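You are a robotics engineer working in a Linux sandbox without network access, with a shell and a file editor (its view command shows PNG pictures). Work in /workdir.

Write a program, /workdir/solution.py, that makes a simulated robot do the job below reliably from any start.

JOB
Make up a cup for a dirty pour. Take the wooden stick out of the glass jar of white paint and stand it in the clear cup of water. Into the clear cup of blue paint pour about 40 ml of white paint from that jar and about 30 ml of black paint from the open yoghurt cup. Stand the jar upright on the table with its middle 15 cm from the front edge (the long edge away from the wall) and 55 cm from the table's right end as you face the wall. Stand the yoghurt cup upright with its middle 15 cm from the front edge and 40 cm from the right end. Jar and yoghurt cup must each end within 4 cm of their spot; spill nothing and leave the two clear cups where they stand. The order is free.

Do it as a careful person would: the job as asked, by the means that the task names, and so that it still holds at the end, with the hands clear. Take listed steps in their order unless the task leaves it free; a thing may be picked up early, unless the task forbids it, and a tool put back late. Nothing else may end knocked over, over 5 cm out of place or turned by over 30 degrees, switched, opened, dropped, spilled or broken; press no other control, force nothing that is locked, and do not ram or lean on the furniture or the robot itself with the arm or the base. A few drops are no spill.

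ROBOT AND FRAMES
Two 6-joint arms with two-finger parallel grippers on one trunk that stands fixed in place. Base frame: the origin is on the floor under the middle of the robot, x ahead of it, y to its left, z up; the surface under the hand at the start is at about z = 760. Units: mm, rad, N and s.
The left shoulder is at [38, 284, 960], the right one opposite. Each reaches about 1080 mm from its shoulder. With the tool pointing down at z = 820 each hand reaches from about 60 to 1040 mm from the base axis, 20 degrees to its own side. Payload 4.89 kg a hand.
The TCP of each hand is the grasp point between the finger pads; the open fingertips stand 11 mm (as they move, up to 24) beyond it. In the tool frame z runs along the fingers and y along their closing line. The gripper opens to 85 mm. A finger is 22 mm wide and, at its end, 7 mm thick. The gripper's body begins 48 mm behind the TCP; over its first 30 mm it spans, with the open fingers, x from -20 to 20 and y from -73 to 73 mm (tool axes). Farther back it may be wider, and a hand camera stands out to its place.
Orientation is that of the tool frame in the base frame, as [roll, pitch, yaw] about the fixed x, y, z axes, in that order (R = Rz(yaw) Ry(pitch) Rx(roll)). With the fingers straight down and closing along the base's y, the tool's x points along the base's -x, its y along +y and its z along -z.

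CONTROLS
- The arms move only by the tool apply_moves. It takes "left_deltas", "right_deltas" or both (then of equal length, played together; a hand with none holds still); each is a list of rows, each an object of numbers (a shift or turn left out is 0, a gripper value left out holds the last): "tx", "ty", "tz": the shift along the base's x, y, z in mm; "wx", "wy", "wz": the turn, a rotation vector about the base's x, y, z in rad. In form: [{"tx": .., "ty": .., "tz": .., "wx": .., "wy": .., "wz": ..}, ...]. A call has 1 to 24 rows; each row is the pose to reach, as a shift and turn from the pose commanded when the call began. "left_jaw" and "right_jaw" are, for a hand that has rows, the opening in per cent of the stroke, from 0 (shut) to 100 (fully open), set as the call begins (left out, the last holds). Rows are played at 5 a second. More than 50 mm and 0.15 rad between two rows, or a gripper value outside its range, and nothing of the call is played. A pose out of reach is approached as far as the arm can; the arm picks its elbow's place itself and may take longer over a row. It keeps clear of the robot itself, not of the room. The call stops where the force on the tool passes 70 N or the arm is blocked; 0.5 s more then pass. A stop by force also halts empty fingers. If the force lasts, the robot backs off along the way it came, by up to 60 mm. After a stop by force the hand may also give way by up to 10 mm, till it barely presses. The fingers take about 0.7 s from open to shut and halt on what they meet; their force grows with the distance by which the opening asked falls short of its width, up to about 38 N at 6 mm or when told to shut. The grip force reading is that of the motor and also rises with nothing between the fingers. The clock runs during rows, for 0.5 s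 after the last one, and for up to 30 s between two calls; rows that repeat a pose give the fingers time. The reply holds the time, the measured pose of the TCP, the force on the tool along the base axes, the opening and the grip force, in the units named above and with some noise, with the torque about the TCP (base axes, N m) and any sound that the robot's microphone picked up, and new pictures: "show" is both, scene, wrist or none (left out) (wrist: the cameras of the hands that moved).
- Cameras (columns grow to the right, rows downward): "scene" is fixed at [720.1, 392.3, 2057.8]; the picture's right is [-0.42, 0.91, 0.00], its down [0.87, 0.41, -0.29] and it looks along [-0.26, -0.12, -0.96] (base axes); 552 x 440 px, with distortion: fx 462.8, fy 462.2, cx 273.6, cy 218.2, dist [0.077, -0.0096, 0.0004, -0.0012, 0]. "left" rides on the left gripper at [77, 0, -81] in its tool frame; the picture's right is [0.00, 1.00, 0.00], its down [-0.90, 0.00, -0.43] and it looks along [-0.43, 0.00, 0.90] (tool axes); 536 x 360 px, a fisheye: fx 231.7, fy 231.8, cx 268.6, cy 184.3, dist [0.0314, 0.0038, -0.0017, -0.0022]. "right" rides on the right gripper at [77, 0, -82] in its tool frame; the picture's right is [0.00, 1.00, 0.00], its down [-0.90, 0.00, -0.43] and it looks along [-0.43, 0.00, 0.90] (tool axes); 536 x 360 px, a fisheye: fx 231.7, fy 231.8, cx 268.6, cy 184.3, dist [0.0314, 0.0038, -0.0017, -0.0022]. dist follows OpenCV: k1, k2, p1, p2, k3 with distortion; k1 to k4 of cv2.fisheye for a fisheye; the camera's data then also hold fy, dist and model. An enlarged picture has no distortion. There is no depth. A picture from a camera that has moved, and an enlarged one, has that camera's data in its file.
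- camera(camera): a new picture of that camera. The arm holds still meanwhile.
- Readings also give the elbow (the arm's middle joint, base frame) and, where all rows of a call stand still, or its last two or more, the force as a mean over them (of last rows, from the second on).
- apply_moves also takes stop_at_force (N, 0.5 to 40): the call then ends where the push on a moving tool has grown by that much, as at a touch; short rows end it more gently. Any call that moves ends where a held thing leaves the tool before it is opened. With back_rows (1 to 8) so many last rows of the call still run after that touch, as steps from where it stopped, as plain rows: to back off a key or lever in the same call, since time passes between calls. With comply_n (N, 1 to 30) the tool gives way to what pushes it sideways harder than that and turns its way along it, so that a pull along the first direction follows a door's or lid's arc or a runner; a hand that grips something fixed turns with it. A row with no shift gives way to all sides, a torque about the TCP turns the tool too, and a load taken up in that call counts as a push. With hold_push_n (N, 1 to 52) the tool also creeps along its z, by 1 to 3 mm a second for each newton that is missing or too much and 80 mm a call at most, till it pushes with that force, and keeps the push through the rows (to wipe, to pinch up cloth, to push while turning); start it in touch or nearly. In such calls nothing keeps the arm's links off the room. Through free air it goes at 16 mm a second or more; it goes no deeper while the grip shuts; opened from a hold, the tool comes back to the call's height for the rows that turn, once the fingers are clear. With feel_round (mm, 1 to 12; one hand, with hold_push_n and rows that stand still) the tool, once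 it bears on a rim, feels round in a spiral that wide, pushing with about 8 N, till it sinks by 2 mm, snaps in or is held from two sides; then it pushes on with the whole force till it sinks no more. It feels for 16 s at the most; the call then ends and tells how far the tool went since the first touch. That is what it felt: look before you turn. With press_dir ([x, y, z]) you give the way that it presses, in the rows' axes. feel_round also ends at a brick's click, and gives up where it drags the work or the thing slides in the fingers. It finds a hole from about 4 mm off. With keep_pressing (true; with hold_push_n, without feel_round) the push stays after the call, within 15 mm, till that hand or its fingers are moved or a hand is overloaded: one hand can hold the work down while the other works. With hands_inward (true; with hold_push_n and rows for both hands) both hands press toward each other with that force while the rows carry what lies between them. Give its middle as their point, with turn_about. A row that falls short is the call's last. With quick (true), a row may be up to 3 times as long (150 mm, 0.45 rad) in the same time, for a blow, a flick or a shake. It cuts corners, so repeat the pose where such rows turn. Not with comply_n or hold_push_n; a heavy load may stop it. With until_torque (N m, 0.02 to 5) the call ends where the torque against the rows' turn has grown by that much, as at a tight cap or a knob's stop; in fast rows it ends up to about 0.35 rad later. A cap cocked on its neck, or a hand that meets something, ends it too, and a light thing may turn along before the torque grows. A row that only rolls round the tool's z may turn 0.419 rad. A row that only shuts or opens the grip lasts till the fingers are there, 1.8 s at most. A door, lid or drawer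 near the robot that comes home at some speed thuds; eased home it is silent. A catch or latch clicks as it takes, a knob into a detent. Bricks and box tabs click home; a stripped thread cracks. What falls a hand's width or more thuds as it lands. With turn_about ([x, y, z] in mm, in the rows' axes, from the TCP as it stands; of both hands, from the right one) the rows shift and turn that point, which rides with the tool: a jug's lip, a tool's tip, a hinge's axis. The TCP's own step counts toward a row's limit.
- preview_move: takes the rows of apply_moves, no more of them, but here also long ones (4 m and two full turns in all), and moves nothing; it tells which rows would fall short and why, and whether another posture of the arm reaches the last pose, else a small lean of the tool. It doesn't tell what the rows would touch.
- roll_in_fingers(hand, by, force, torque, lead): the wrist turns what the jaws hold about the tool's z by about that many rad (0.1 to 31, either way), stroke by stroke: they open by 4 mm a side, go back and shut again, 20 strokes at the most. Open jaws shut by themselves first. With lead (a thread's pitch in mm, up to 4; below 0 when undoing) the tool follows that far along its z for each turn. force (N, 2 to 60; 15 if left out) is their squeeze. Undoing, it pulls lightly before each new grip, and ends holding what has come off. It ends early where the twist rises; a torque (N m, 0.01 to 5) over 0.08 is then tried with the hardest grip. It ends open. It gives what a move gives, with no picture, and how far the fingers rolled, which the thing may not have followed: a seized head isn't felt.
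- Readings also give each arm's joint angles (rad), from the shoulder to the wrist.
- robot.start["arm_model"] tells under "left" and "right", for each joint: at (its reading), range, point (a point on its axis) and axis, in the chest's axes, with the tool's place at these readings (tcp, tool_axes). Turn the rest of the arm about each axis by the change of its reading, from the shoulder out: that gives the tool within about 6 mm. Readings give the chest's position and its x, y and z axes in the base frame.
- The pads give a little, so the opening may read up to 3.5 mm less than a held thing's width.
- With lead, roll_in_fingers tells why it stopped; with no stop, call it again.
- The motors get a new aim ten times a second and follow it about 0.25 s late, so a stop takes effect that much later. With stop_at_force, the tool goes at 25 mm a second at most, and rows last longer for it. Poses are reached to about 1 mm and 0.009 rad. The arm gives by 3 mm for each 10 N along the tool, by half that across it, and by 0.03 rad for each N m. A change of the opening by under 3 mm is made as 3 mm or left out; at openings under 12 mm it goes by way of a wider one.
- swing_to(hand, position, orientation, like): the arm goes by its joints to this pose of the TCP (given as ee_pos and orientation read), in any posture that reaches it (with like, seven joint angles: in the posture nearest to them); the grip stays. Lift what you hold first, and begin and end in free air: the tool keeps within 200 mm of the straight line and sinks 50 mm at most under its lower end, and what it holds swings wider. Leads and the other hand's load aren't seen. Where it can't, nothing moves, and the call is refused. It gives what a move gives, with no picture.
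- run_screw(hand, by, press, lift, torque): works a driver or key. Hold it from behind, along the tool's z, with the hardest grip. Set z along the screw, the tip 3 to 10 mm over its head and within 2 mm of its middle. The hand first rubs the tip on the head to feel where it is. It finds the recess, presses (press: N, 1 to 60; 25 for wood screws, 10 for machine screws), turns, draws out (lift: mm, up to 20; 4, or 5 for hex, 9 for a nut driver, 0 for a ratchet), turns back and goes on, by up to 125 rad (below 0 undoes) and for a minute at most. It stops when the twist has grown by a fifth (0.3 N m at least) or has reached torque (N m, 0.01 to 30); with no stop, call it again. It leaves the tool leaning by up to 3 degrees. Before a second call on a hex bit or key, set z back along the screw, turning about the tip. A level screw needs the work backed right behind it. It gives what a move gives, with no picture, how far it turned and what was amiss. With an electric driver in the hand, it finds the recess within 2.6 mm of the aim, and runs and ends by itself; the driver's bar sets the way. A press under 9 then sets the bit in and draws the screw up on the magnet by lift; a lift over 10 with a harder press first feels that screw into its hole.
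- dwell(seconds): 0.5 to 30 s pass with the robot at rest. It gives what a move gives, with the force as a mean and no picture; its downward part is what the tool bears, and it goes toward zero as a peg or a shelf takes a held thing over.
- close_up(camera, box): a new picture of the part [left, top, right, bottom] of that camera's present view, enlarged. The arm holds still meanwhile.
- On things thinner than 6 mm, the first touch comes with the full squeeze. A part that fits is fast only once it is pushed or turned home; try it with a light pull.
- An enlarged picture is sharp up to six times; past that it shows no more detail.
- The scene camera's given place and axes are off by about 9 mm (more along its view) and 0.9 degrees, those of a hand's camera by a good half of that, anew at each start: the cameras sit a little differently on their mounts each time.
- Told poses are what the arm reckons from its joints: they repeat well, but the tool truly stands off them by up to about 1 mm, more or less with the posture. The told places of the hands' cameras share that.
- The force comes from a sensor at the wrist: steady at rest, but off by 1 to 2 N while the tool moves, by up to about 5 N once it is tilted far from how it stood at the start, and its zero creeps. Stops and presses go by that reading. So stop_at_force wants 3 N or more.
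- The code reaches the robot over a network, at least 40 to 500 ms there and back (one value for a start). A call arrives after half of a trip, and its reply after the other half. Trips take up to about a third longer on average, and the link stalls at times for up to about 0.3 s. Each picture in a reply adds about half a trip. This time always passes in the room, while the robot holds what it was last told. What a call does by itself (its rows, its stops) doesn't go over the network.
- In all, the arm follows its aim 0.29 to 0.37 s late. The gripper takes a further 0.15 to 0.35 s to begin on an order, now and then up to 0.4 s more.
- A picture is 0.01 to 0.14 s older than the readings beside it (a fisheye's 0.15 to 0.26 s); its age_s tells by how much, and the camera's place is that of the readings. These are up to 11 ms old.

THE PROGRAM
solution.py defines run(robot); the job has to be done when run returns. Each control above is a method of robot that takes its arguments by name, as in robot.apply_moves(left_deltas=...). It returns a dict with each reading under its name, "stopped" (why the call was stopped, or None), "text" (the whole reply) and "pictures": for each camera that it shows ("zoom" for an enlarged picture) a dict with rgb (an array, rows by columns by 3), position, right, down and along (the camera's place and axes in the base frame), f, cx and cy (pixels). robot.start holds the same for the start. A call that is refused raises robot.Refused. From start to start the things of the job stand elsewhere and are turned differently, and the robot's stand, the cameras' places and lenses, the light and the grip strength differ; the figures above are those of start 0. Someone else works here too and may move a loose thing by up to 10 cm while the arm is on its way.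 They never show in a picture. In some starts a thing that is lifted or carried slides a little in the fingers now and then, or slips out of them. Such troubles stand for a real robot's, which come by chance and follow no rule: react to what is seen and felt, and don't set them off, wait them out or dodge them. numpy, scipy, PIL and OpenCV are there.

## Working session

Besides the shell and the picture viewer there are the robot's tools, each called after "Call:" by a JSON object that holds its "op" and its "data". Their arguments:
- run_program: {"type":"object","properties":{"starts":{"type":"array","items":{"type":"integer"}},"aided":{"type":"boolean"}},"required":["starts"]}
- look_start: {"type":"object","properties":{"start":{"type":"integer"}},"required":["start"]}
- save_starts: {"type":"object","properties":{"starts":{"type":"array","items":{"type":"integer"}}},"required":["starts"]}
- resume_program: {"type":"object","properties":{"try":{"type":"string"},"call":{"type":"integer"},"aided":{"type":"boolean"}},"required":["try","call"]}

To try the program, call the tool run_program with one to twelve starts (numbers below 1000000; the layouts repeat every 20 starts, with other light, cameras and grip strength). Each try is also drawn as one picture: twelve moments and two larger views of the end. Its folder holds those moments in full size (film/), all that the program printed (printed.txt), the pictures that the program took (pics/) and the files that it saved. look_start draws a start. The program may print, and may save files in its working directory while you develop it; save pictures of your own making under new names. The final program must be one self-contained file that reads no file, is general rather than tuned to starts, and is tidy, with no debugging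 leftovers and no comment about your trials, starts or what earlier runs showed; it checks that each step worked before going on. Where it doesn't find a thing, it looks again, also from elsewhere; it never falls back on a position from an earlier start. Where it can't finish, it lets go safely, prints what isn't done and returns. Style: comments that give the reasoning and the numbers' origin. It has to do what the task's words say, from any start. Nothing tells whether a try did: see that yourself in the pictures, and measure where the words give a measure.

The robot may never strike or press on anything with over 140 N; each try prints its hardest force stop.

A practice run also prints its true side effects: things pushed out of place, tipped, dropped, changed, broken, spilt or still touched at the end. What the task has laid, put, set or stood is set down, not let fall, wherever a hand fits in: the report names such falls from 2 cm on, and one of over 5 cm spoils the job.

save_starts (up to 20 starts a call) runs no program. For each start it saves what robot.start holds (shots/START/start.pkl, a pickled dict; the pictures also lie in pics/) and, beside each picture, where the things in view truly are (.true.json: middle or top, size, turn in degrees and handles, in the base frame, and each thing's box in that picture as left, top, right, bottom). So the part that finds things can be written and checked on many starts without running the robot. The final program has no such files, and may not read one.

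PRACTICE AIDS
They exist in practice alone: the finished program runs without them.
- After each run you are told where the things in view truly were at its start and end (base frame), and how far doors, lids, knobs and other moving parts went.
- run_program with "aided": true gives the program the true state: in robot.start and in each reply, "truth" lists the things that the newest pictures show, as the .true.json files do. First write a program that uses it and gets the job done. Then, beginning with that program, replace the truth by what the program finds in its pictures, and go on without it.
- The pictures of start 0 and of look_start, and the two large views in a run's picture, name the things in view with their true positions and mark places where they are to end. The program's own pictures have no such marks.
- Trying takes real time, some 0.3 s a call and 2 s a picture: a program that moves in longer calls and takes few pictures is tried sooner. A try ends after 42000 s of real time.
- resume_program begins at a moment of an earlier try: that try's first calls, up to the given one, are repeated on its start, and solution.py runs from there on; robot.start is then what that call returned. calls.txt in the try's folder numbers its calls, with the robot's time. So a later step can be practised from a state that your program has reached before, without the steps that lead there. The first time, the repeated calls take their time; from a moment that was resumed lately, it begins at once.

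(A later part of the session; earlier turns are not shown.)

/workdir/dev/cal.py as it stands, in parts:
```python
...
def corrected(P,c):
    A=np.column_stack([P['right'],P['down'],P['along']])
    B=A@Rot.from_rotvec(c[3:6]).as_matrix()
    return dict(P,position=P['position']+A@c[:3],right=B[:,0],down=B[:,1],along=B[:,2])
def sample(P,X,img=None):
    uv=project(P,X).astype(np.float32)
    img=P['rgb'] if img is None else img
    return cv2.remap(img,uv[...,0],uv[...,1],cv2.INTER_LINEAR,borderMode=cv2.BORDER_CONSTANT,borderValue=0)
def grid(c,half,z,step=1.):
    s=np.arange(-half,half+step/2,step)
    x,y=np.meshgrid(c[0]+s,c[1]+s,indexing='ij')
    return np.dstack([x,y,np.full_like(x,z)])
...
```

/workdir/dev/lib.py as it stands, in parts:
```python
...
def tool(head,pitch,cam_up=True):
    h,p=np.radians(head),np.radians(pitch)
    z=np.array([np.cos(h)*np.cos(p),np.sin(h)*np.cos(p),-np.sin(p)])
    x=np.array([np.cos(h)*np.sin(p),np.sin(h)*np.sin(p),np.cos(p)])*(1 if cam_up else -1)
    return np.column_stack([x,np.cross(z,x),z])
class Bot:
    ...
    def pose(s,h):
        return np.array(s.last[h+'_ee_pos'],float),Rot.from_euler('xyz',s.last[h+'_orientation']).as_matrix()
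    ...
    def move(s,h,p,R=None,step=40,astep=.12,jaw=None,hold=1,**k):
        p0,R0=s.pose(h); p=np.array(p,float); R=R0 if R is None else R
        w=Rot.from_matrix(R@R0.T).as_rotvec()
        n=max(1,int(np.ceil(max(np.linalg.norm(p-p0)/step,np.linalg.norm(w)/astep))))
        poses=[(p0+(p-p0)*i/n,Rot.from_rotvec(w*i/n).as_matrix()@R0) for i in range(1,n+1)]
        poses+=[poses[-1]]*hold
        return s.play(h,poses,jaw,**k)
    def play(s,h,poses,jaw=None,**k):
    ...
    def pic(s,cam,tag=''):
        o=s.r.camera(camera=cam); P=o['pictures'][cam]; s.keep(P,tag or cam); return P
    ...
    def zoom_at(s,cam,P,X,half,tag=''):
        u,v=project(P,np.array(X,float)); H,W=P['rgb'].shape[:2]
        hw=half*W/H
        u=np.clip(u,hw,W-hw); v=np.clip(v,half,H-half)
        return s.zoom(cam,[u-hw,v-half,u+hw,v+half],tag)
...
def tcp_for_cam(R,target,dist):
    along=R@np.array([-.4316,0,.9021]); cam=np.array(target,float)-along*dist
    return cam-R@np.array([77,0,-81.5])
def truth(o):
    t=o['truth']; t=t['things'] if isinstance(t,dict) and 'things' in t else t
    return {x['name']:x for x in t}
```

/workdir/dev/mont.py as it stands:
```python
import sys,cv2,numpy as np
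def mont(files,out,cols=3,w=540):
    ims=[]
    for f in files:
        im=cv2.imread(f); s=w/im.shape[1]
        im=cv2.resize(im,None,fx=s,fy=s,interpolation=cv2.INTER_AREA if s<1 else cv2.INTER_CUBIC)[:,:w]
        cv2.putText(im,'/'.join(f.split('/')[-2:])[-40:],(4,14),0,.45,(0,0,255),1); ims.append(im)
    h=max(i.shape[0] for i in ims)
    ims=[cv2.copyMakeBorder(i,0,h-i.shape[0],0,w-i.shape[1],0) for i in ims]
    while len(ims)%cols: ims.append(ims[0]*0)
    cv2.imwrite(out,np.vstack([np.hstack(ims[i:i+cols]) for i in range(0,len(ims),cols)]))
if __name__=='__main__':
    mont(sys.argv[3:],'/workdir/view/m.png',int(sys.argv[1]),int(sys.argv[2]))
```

View /workdir/view/m.png

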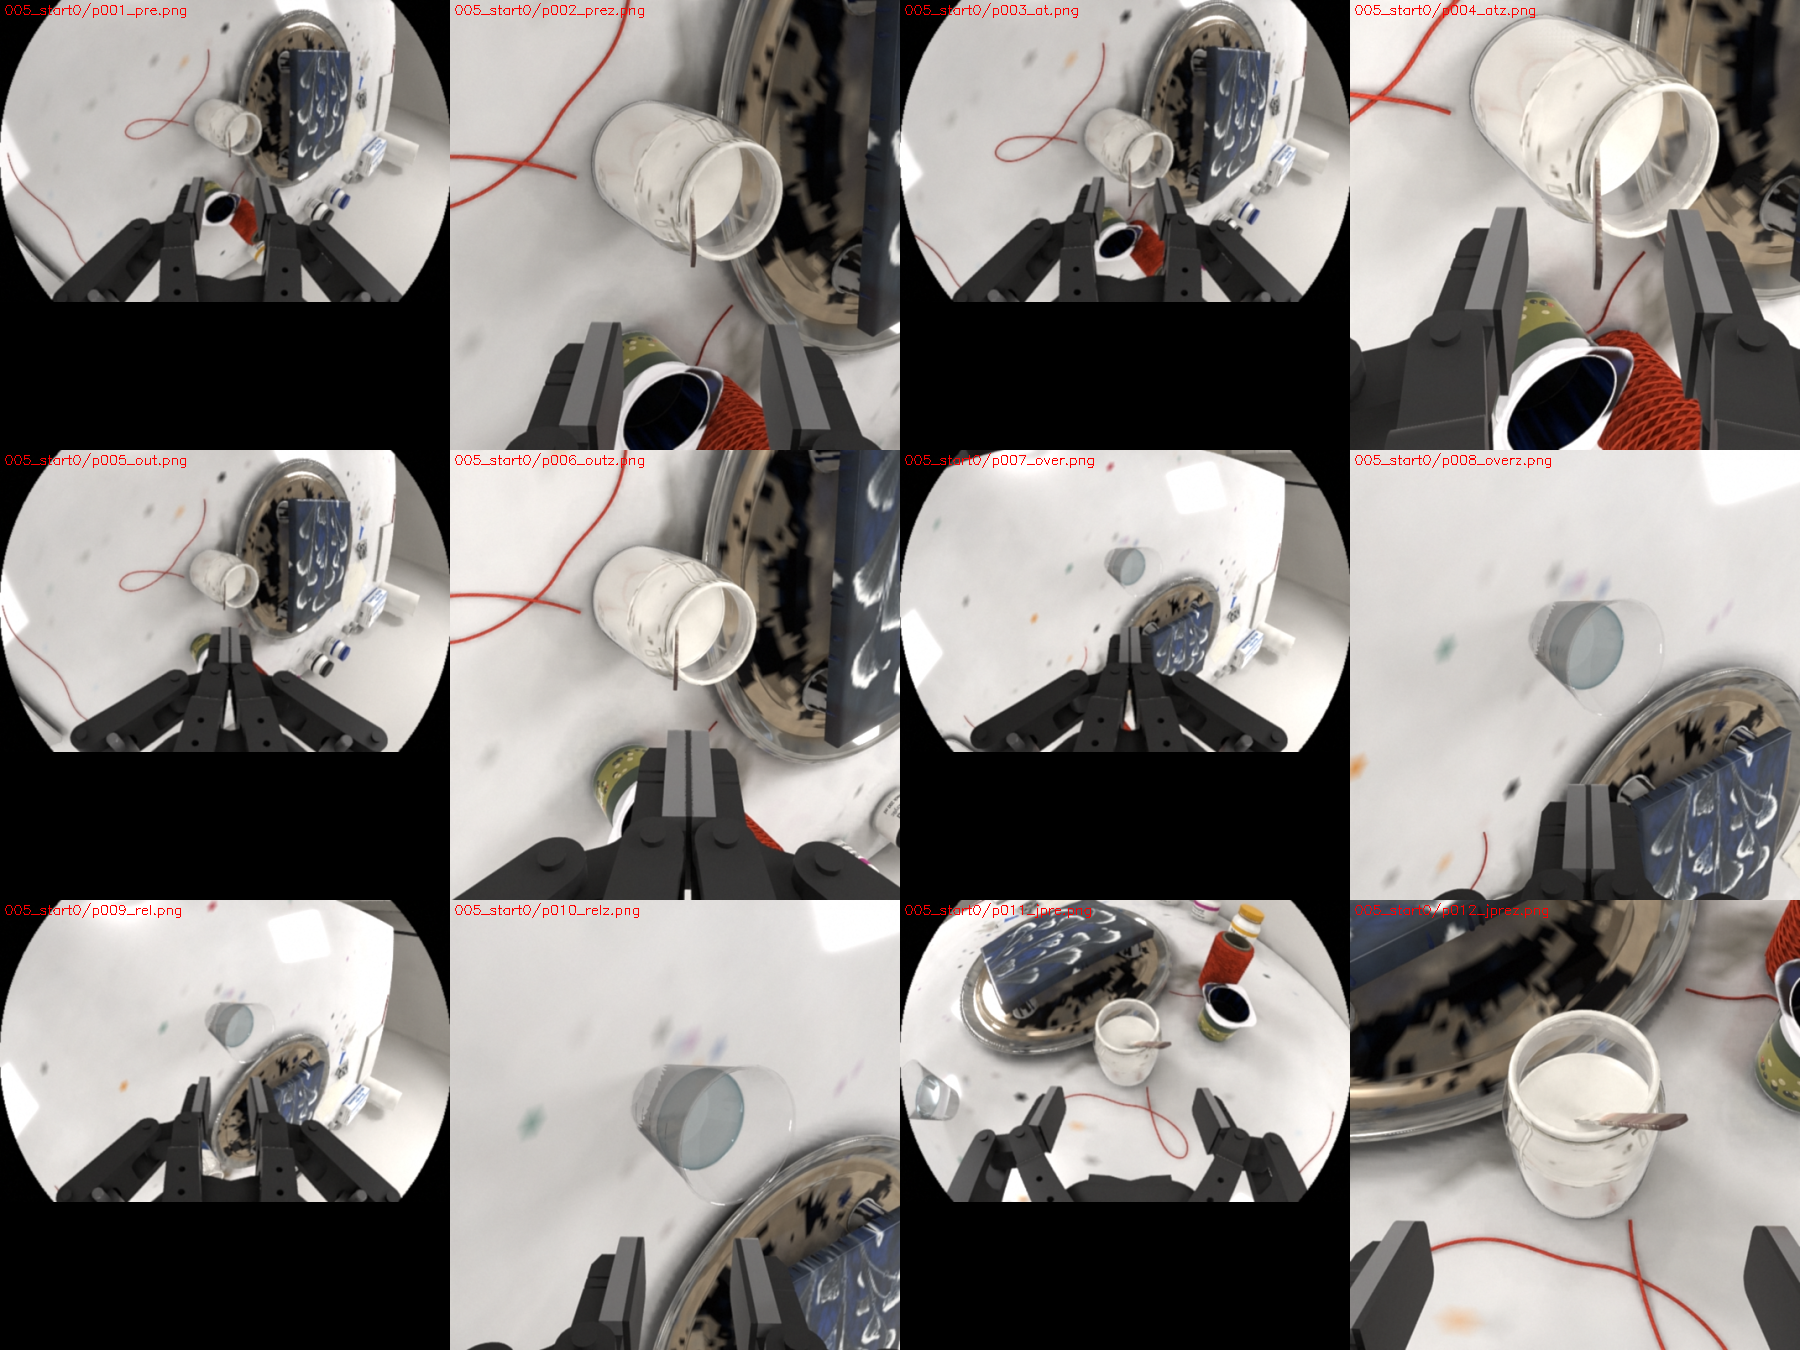

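```bash
cd /workdir; ls runs/005_start0/*.png | xargs -n1 basename | tr '\n' ' '; python3 dev/mont.py 4 450 runs/005_start0/p0*_{o0,o49,o52,o55,o58,o61,o64,w0,w2,end,r58,r64}.png
```

```text
film.png p000_fcal.png p001_pre.png p002_prez.png p003_at.png p004_atz.png p005_out.png p006_outz.png p007_over.png p008_overz.png p009_rel.png p010_relz.png p011_jpre.png p012_jprez.png p013_held.png p014_obs.png p015_o0.png p016_o40.png p017_r40.png p018_o43.png p019_r43.png p020_o46.png p021_r46.png p022_o49.png p023_r49.png p024_o52.png p025_r52.png p026_o55.png p027_r55.png p028_o58.png p029_r58.png p030_o61.png p031_r61.png p032_o64.png p033_r64.png p034_w0.png p035_w1.png p036_w2.png p037_end.png p038_set.png 
```

View /workdir/view/m.png

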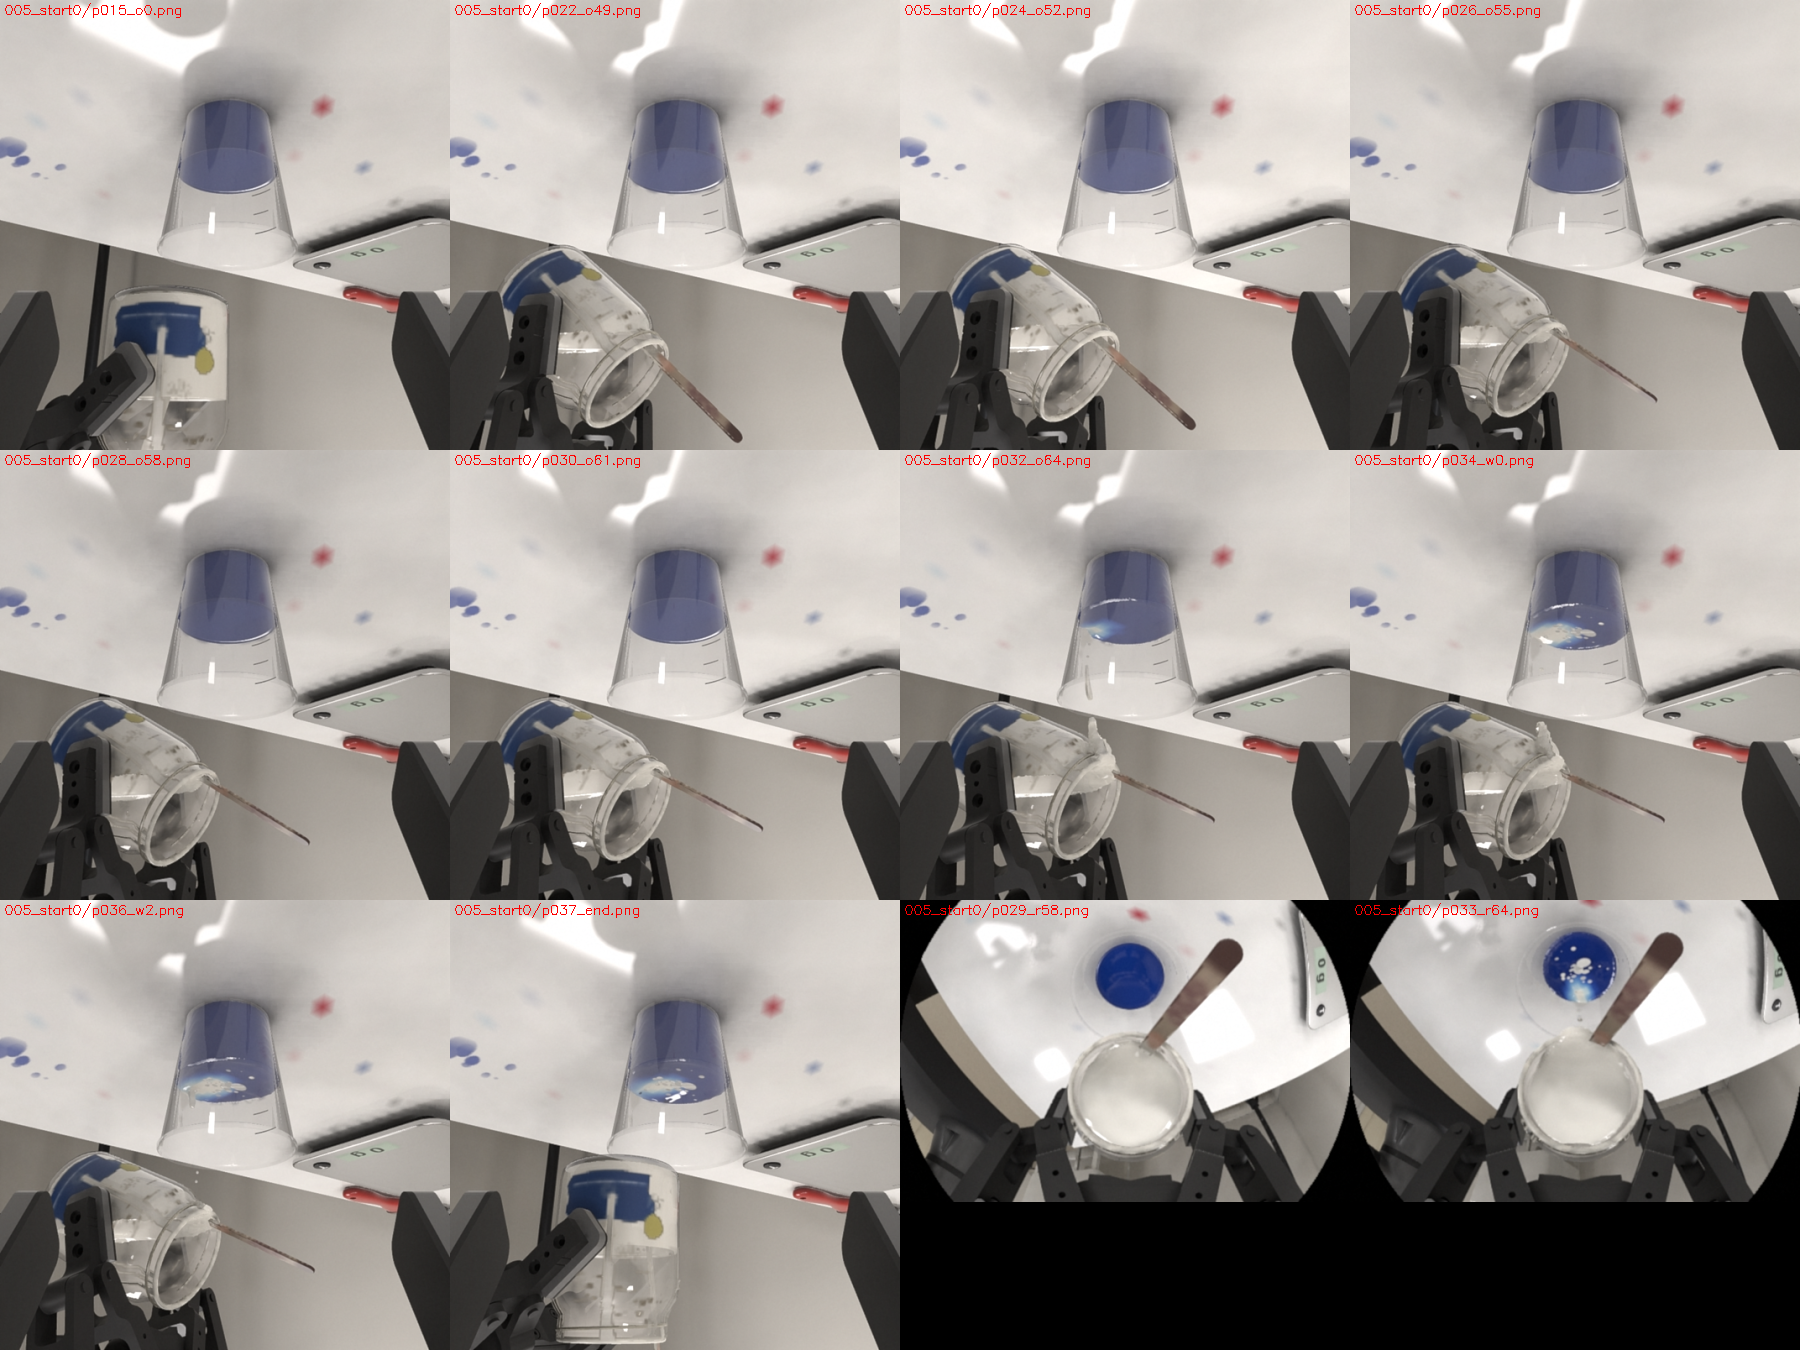

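```bash
cd /workdir; python3 -c "
import cv2,numpy as np
r='runs/005_start0/'
ims=[cv2.resize(cv2.imread(r+f)[100:440,150:400][::-1,::-1],None,fx=2.2,fy=2.2,interpolation=cv2.INTER_CUBIC) for f in ('p032_o64.png','p034_w0.png','p037_end.png')]
cv2.imwrite('view/m.png',np.hstack(ims))"; cat runs/005_start0/calls.txt | head -24 | tr '\n' ';'
```

```text
1 2.6 s apply_moves;2 4.3 s apply_moves;3 4.5 s camera;4 7.3 s apply_moves;5 7.6 s camera;6 8.1 s close_up;7 10.3 s apply_moves;8 10.6 s camera;9 10.9 s close_up;10 13.4 s apply_moves;11 15.0 s apply_moves;12 15.2 s camera;13 15.6 s close_up;14 19.4 s dwell;15 22.8 s apply_moves;16 23.0 s camera;17 23.3 s close_up;18 24.8 s apply_moves;19 27.8 s apply_moves;20 29.8 s apply_moves;21 31.9 s apply_moves;22 32.2 s camera;23 32.5 s close_up;24 35.8 s apply_moves;
```

View /workdir/view/m.png

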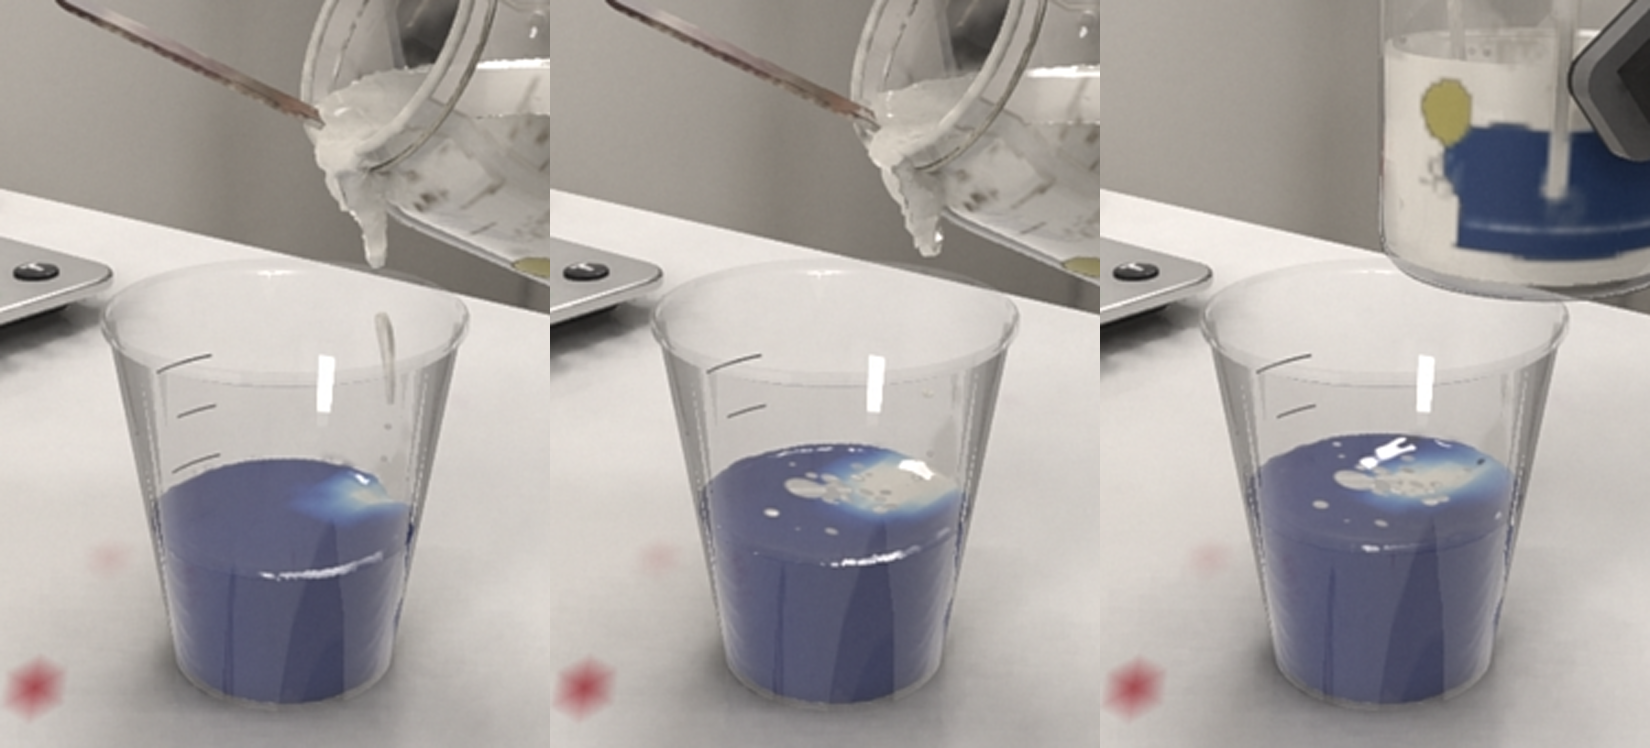

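```bash
cd /workdir/dev; cat > t_m.py <<'EOF'
for f in ('lib','cal','fcal'): exec(open(f'/workdir/dev/{f}.py').read())
L=lambda f:pickle.load(open('/workdir/runs/'+f+'.pkl','rb'))
cr=np.r_[-1.1,1.0,-4.5,np.radians([-.17,-.58,-.7])]
def rect(P,c,half,z,k=6):
    im=sample(P,grid(c,half,z,1/k))[...,::-1].copy()
    for t in range(-half,half+1,10):
        col=(0,0,255) if t==0 else (0,160,0)
        i=int((t+half)*k); im[i:i+1,::4]=col; im[::4,i:i+1]=col
    return im
a=rect(corrected(L('003_start0/p002_yogtop'),cr),[872,52],70,816)
b=rect(corrected(L('003_start0/p001_jartop'),cr),[743,89],70,844)
cv2.imwrite('/workdir/view/m.png',np.hstack([a,b]))
EOF
python3 t_m.py
```

```text
(no output)
```

View /workdir/view/m.png

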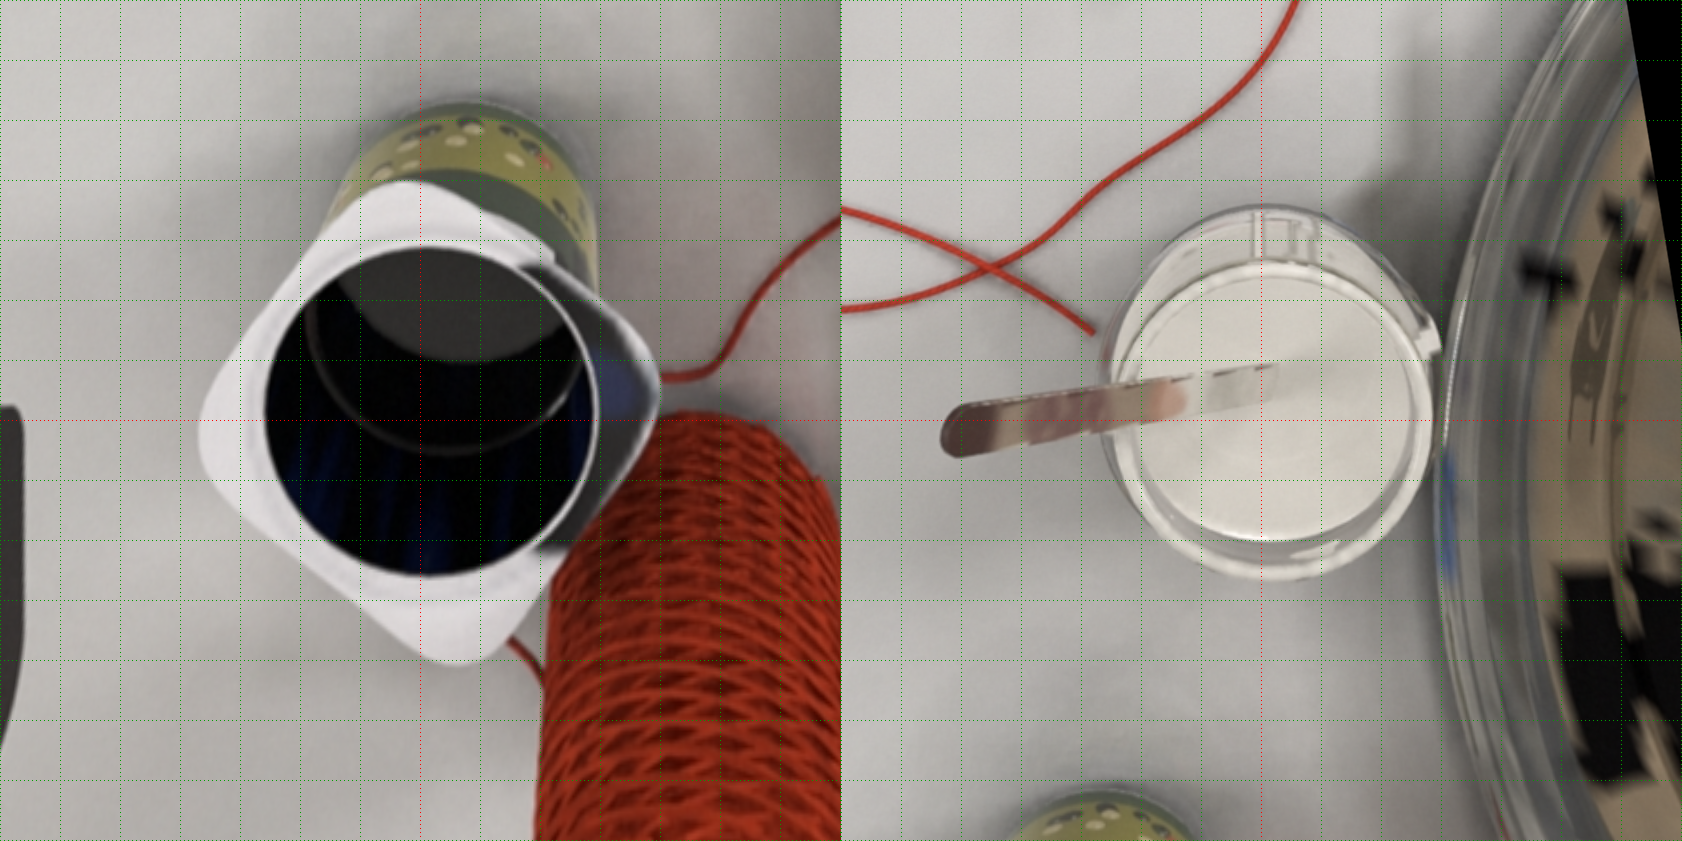

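```bash
cd /workdir/dev; cat > e4.py <<'EOF'
def unit(h): return np.array([np.cos(np.radians(h)),np.sin(np.radians(h)),0.])
UP=np.array([0,0,1.])
def pour_pose(cup,head,pitch,tilt,grip_h,back,H,r_lip,outline,inset=-6):
    f=unit(head); t=np.radians(tilt)
    a=UP*np.cos(t)+f*np.sin(t); e=f*np.cos(t)-UP*np.sin(t); side=np.cross(UP,f)
    ang=np.linspace(0,2*np.pi,36)
    pts=np.concatenate([(z-H)*a+(r*np.cos(ang)-r_lip)[:,None]*e+(r*np.sin(ang))[:,None]*side for z,r in outline])-inset*f
    m=np.hypot(pts[:,0],pts[:,1])<42
    lip=np.r_[cup[:2],841+7-pts[m,2].min()]-inset*f
    R=tool(head,pitch+tilt)
    return lip-r_lip*e-(H-grip_h)*a-back*R[:,2],R,lip
JAR=[(z,32.5 if z<68 else 28) for z in range(0,85,1)]
YOG=[(z,29 if z<54 else 33) for z in range(0,57,1)]
def rd(o,h='right'): return {k:v for k,v in o.items() if k in ('t',h+'_opening',h+'_grip_force',h+'_wrist_force',h+'_mean force',h+'_ee_pos')}
def run(robot):
    b=Bot(robot); T=truth(robot.start)
    C={k:np.array(v['centre']) for k,v in T.items() if 'centre' in v}
    blue,jar,yog,wat=C['cup of blue'],C['paint jar'],C['yoghurt cup'],C['mixing cup']
    b.move('left',[450,480,1100]); b.pic('left','fcal_l')
    b.move('right',[500,-150,1050]); b.pic('right','fcal_r')
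    st=T['stir stick']; d=unit(st['yaw'])*np.cos(np.radians(58))+UP*np.sin(np.radians(58))
    top=C['stir stick']+70*d
    z=-d; x=unit(st['yaw']-90); R=np.column_stack([x,np.cross(z,x),z])
    g=top+0*d
    for k in range(3):
        b.move('right',g+70*d,R,jaw=40)
        b.move('right',g,R,step=15)
        o=b.move('right',g,R,jaw=0,hold=6); print(rd(o))
        o=b.move('right',g+110*d,R,step=8); print(rd(o))
        if not o['stopped']: break
    P=b.pic('right','out'); b.zoom_at('right',P,b.pose('right')[0]-80*d,70,'outz')
    robot.dwell(seconds=3)
    foot=np.r_[wat[:2],764]-unit(st['yaw'])*15
    g2=foot+140*d
    b.move('right',g2+110*d,R,step=25)
    P=b.pic('right','over'); b.zoom_at('right',P,b.pose('right')[0]-140*d,70,'overz')
    o=b.move('right',g2,R,step=12); print(rd(o))
    b.move('right',g2,R,jaw=30,hold=5)
    b.move('right',g2+60*d,R,step=15); P=b.pic('right','rel'); b.zoom_at('right',P,g2-80*d,70,'relz')
    b.move('right',[600,0,1020],tool(110,90),jaw=100)
    front=T['table front strip']['top']
    for name,pos,head,pitch,gh,back,H,rl,OUT,jaw,tilts,goal in (('w',jar,50,40,42,6,84,24,JAR,60,[58,61,64,66,68,70,72],300),('k',yog,51,45,54,0,56,27.5,YOG,73,[45,50,55,60,64,68,72,76,80],450)):
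        R=tool(head,pitch); g=np.r_[pos[:2],760+gh]-back*R[:,2]
        b.move('right',g-90*R[:,2]+[0,0,60],R); b.move('right',g-90*R[:,2],R)
        P=b.pic('right',name+'pre')
        b.move('right',g,R,step=15); b.pic('right',name+'at')
        o=b.move('right',g,R,jaw=jaw,hold=6); print(rd(o))
        o=b.move('right',g+[0,0,40],R,step=8); print(rd(o))
        b.pic('right',name+'held')
        b.move('right',g+[0,0,110],R,step=15)
        head=65
        pp=lambda t:pour_pose(blue,head,pitch,t,gh,back,H,rl,OUT)[:2]
        p,R=pp(0)
        b.move('right',p+[0,0,15],R,step=20,astep=.06)
        Ro=tool(-50,50,False); po=tcp_for_cam(Ro,blue+[0,0,10],270)
        b.move('left',po+[0,60,150],Ro); b.move('left',po,Ro)
        PO=b.pic('left','obs'); b.zoom_at('left',PO,blue+[0,0,25],55,name+'o0')
        b.play('right',[pp(t) for t in range(0,tilts[0],3)])
        for t in tilts:
            o=b.move('right',*pp(t),astep=.02); print(t,rd(o),o['right_joint angles'])
            b.zoom_at('left',PO,blue+[0,0,25],55,f'{name}o{t}')
            robot.dwell(seconds=1.5); b.zoom_at('left',PO,blue+[0,0,25],55,f'{name}o{t}b')
        b.pic('right',f'{name}r')
        for k in range(3):
            print(robot.dwell(seconds=3)['t']); b.zoom_at('left',PO,blue+[0,0,25],55,f'{name}w{k}')
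        b.play('right',[pp(t) for t in range(tilts[-1],-1,-3)])
        b.zoom_at('left',PO,blue+[0,0,25],55,name+'end')
        b.move('left',po+[0,60,150],Ro); b.move('left',[450,480,1100],tool(0,90,False))
        R=tool(75,pitch); g=np.array([front[0]+15,front[1]-goal,760+gh])-back*R[:,2]
        b.move('right',g+[0,0,105],R,step=20,astep=.06); b.move('right',g+[0,0,12],R,step=15)
        o=b.move('right',g+[0,0,-6],R,step=2,stop_at_force=4); print(rd(o),g)
        b.move('right',b.pose('right')[0],R,jaw=100,hold=6)
        b.move('right',g-90*R[:,2],R,step=15); b.pic('right',name+'set'); b.move('right',g-90*R[:,2]+[0,0,100],R)
EOF
cat lib.py e4.py > ../solution.py
```

```text
(no output)
```

Call:
{"op": "run_program", "data": {"starts": [0], "aided": true}}

```text
start 0: the program ran to its end; ended at 266 s after 154 calls; force stops 0; side effects: none; picture: runs/006_start0/film.png
truly, at the start (base frame, mm): stir stick middle [741.0, 80.0, 824.0], turned -99.0 degrees; mixing cup middle [494.0, 199.0, 801.0], turned 76.0 degrees; paint jar middle [743.0, 89.0, 802.0], turned -90.0 degrees; cup of blue middle [519.0, -296.0, 801.0], turned 169.0 degrees; table front strip top [415.0, 300.0, 760.0], turned -90.0 degrees; yoghurt cup middle [872.0, 52.0, 788.0], turned -90.0 degrees; small riser cup middle [676.0, 255.0, 780.0], turned -90.0 degrees; kitchen scale tare button middle [744.0, -415.0, 779.0], slid to -0.0 (shut 0.0, open 2.0)
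truly, at the end (base frame, mm): stir stick middle [482.0, 139.0, 761.0], turned -98.0 degrees; mixing cup middle [500.0, 238.0, 801.0], turned 70.0 degrees; paint jar middle [430.0, -4.0, 802.0], turned -62.0 degrees; cup of blue middle [519.0, -296.0, 801.0], turned 169.0 degrees; table front strip top [415.0, 300.0, 760.0], turned -90.0 degrees; yoghurt cup middle [875.0, 56.0, 788.0], turned -100.0 degrees; small riser cup middle [679.0, 403.0, 780.0], turned -90.0 degrees; kitchen scale tare button middle [744.0, -415.0, 779.0], slid to -0.0 (shut 0.0, open 2.0); pulling string middle [709.0, 30.0, 761.0]
truly, parts that move: kitchen scale tare button slides from 0 (shut) to 2 (open) mm: -0 at the start, -0 to -0 on the way, -0 at the end
ot
{'t': 137.5, 'right_ee_pos': [429.1, -4.2, 808.1], 'right_wrist_force': [-4.1, -4.0, -1.8], 'right_opening': 64.4, 'right_grip_force': 38.4} [428.81  -4.44 805.86]
STOP apply_moves stopped in row 7 (right hand): the held thing left the tool; the commanded pose is now the measured one
{'t': 154.9, 'right_ee_pos': [871.8, 52.3, 814.5], 'right_wrist_force': [-4.6, -2.7, -1.8], 'right_mean force': [-4.46, -3.45, -1.05], 'right_opening': 70.5, 'right_grip_force': 1.1}
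{'t': 157.7, 'right_ee_pos': [871.9, 52.1, 854.4], 'right_wrist_force': [-4.2, -3.3, -3.2], 'right_opening': 62.4, 'right_grip_force': 0.0}
45 {'t': 180.1, 'right_ee_pos': [513.3, -309.1, 906.2], 'right_wrist_force': [-1.7, 0.0, 0.6], 'right_opening': 62.4, 'right_grip_force': 0.0} [-0.052, 0.079, 0.0, 2.136, 2.215, 1.569, 1.955]
50 {'t': 185.2, 'right_ee_pos': [513.4, -308.2, 905.0], 'right_wrist_force': [-1.2, 0.3, 0.9], 'right_opening': 62.4, 'right_grip_force': 0.0} [-0.007, 0.112, 0.0, 2.094, 2.164, 1.651, 2.002]
55 {'t': 190.4, 'right_ee_pos': [513.2, -306.3, 903.1], 'right_wrist_force': [-0.3, 0.0, 0.5], 'right_opening': 62.4, 'right_grip_force': 0.0} [0.037, 0.141, 0.0, 2.061, 2.126, 1.726, 2.051]
60 {'t': 195.5, 'right_ee_pos': [515.9, -304.6, 899.7], 'right_wrist_force': [0.2, 0.8, 0.2], 'right_opening': 62.4, 'right_grip_force': 0.0} [0.079, 0.185, 0.0, 2.018, 2.073, 1.798, 2.094]
64 {'t': 200.4, 'right_ee_pos': [515.6, -303.1, 897.2], 'right_wrist_force': [1.3, 0.9, 0.3], 'right_opening': 62.4, 'right_grip_force': 0.1} [0.11, 0.218, 0.0, 1.983, 2.021, 1.855, 2.147]
68 {'t': 205.4, 'right_ee_pos': [516.3, -301.9, 893.1], 'right_wrist_force': [-0.3, 1.0, 1.4], 'right_opening': 62.4, 'right_grip_force': 0.1} [0.138, 0.253, 0.0, 1.955, 1.984, 1.906, 2.18]
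72 {'t': 210.3, 'right_ee_pos': [517.0, -300.4, 891.2], 'right_wrist_force': [0.7, 1.0, 0.2], 'right_opening': 62.4, 'right_grip_force': 0.1} [0.162, 0.29, 0.0, 1.916, 1.922, 1.95, 2.229]
76 {'t': 215.1, 'right_ee_pos': [518.0, -297.5, 886.6], 'right_wrist_force': [0.4, 1.0, 0.7], 'right_opening': 62.4, 'right_grip_force': 0.0} [0.192, 0.328, 0.0, 1.885, 1.88, 2.0, 2.272]
80 {'t': 220.0, 'right_ee_pos': [518.3, -297.4, 885.3], 'right_wrist_force': [1.7, 2.0, 0.9], 'right_opening': 62.4, 'right_grip_force': 0.0} [0.215, 0.368, 0.0, 1.845, 1.806, 2.051, 2.321]
227.1
231.2
235.3
{'t': 258.4, 'right_ee_pos': [430.5, -149.5, 808.6], 'right_wrist_force': [-3.5, -2.4, -0.8], 'right_opening': 62.4, 'right_grip_force': 0.1} [ 430. -150.  814.]
```

```bash
cd /workdir; head -20 runs/006_start0/printed.txt | cut -c1-250;  python3 dev/mont.py 4 450 runs/006_start0/p0*_{outz,overz,relz,wo64b,wo68b,wo72b,ww2,wend,wr,kpre,kat,kheld}.png
```

```text
{'t': 12.2, 'right_ee_pos': [735.5, 44.1, 884.0], 'right_wrist_force': [-2.5, -2.3, 1.3], 'right_mean force': [-2.45, -1.98, 0.79], 'right_opening': 1.6, 'right_grip_force': 30.9}
{'t': 16.1, 'right_ee_pos': [726.3, -14.4, 976.3], 'right_wrist_force': [-3.1, -1.4, -0.6], 'right_opening': 1.6, 'right_grip_force': 30.9}
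{'t': 27.8, 'right_ee_pos': [485.2, 140.2, 882.6], 'right_wrist_force': [-3.2, -2.6, -0.2], 'right_opening': 1.6, 'right_grip_force': 30.9}
{'t': 46.5, 'right_ee_pos': [740.2, 85.5, 806.5], 'right_wrist_force': [-3.6, -3.1, 0.1], 'right_mean force': [-4.56, -3.52, -2.27], 'right_opening': 64.4, 'right_grip_force': 38.0}
{'t': 48.6, 'right_ee_pos': [739.6, 85.4, 845.0], 'right_wrist_force': [-4.4, -3.8, -5.9], 'right_opening': 64.4, 'right_grip_force': 37.8}
58 {'t': 71.3, 'right_ee_pos': [501.0, -333.7, 891.7], 'right_wrist_force': [-0.4, 0.4, -1.6], 'right_opening': 64.4, 'right_grip_force': 38.1} [-0.04, 0.105, 0.0, 2.143, 2.196, 1.695, 1.965]
61 {'t': 75.9, 'right_ee_pos': [501.2, -333.1, 890.1], 'right_wrist_force': [0.6, 0.4, -1.6], 'right_opening': 64.4, 'right_grip_force': 37.5} [-0.012, 0.129, 0.0, 2.119, 2.166, 1.745, 2.005]
64 {'t': 80.5, 'right_ee_pos': [502.1, -333.6, 889.5], 'right_wrist_force': [0.4, 0.8, -2.2], 'right_opening': 64.4, 'right_grip_force': 37.9} [0.014, 0.15, 0.0, 2.098, 2.142, 1.794, 2.037]
66 {'t': 85.0, 'right_ee_pos': [502.0, -332.5, 889.8], 'right_wrist_force': [0.3, 1.0, -1.8], 'right_opening': 64.4, 'right_grip_force': 37.3} [0.026, 0.161, 0.0, 2.084, 2.119, 1.813, 2.044]
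68 {'t': 89.7, 'right_ee_pos': [502.1, -332.4, 888.5], 'right_wrist_force': [0.4, 0.6, -1.4], 'right_opening': 64.4, 'right_grip_force': 37.9} [0.047, 0.18, 0.0, 2.065, 2.091, 1.854, 2.08]
70 {'t': 94.2, 'right_ee_pos': [502.3, -332.3, 888.3], 'right_wrist_force': [0.6, 0.9, -1.1], 'right_opening': 64.4, 'right_grip_force': 37.5} [0.059, 0.19, 0.0, 2.053, 2.072, 1.874, 2.087]
72 {'t': 98.7, 'right_ee_pos': [502.6, -330.8, 888.3], 'right_wrist_force': [0.1, 1.4, -0.9], 'right_opening': 64.4, 'right_grip_force': 37.8} [0.079, 0.206, 0.0, 2.037, 2.049, 1.908, 2.124]
105.7
109.8
113.9
STOP apply_moves stopped in row 8 (right hand): the force on the tool changed by as much as was asked; the commanded pose now lies on the row's line, as far along as the tool got
{'t': 137.5, 'right_ee_pos': [429.1, -4.2, 808.1], 'right_wrist_force': [-4.1, -4.0, -1.8], 'right_opening': 64.4, 'right_grip_force': 38.4} [428.81  -4.44 805.86]
STOP apply_moves stopped in row 7 (right hand): the held thing left the tool; the commanded pose is now the measured one
{'t': 154.9, 'right_ee_pos': [871.8, 52.3, 814.5], 'right_wrist_force': [-4.6, -2.7, -1.8], 'right_mean force': [-4.46, -3.45, -1.05], 'right_opening': 70.5, 'right_grip_force': 1.1}
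{'t': 157.7, 'right_ee_pos': [871.9, 52.1, 854.4], 'right_wrist_force': [-4.2, -3.3, -3.2], 'right_opening': 62.4, 'right_grip_force': 0.0}
```

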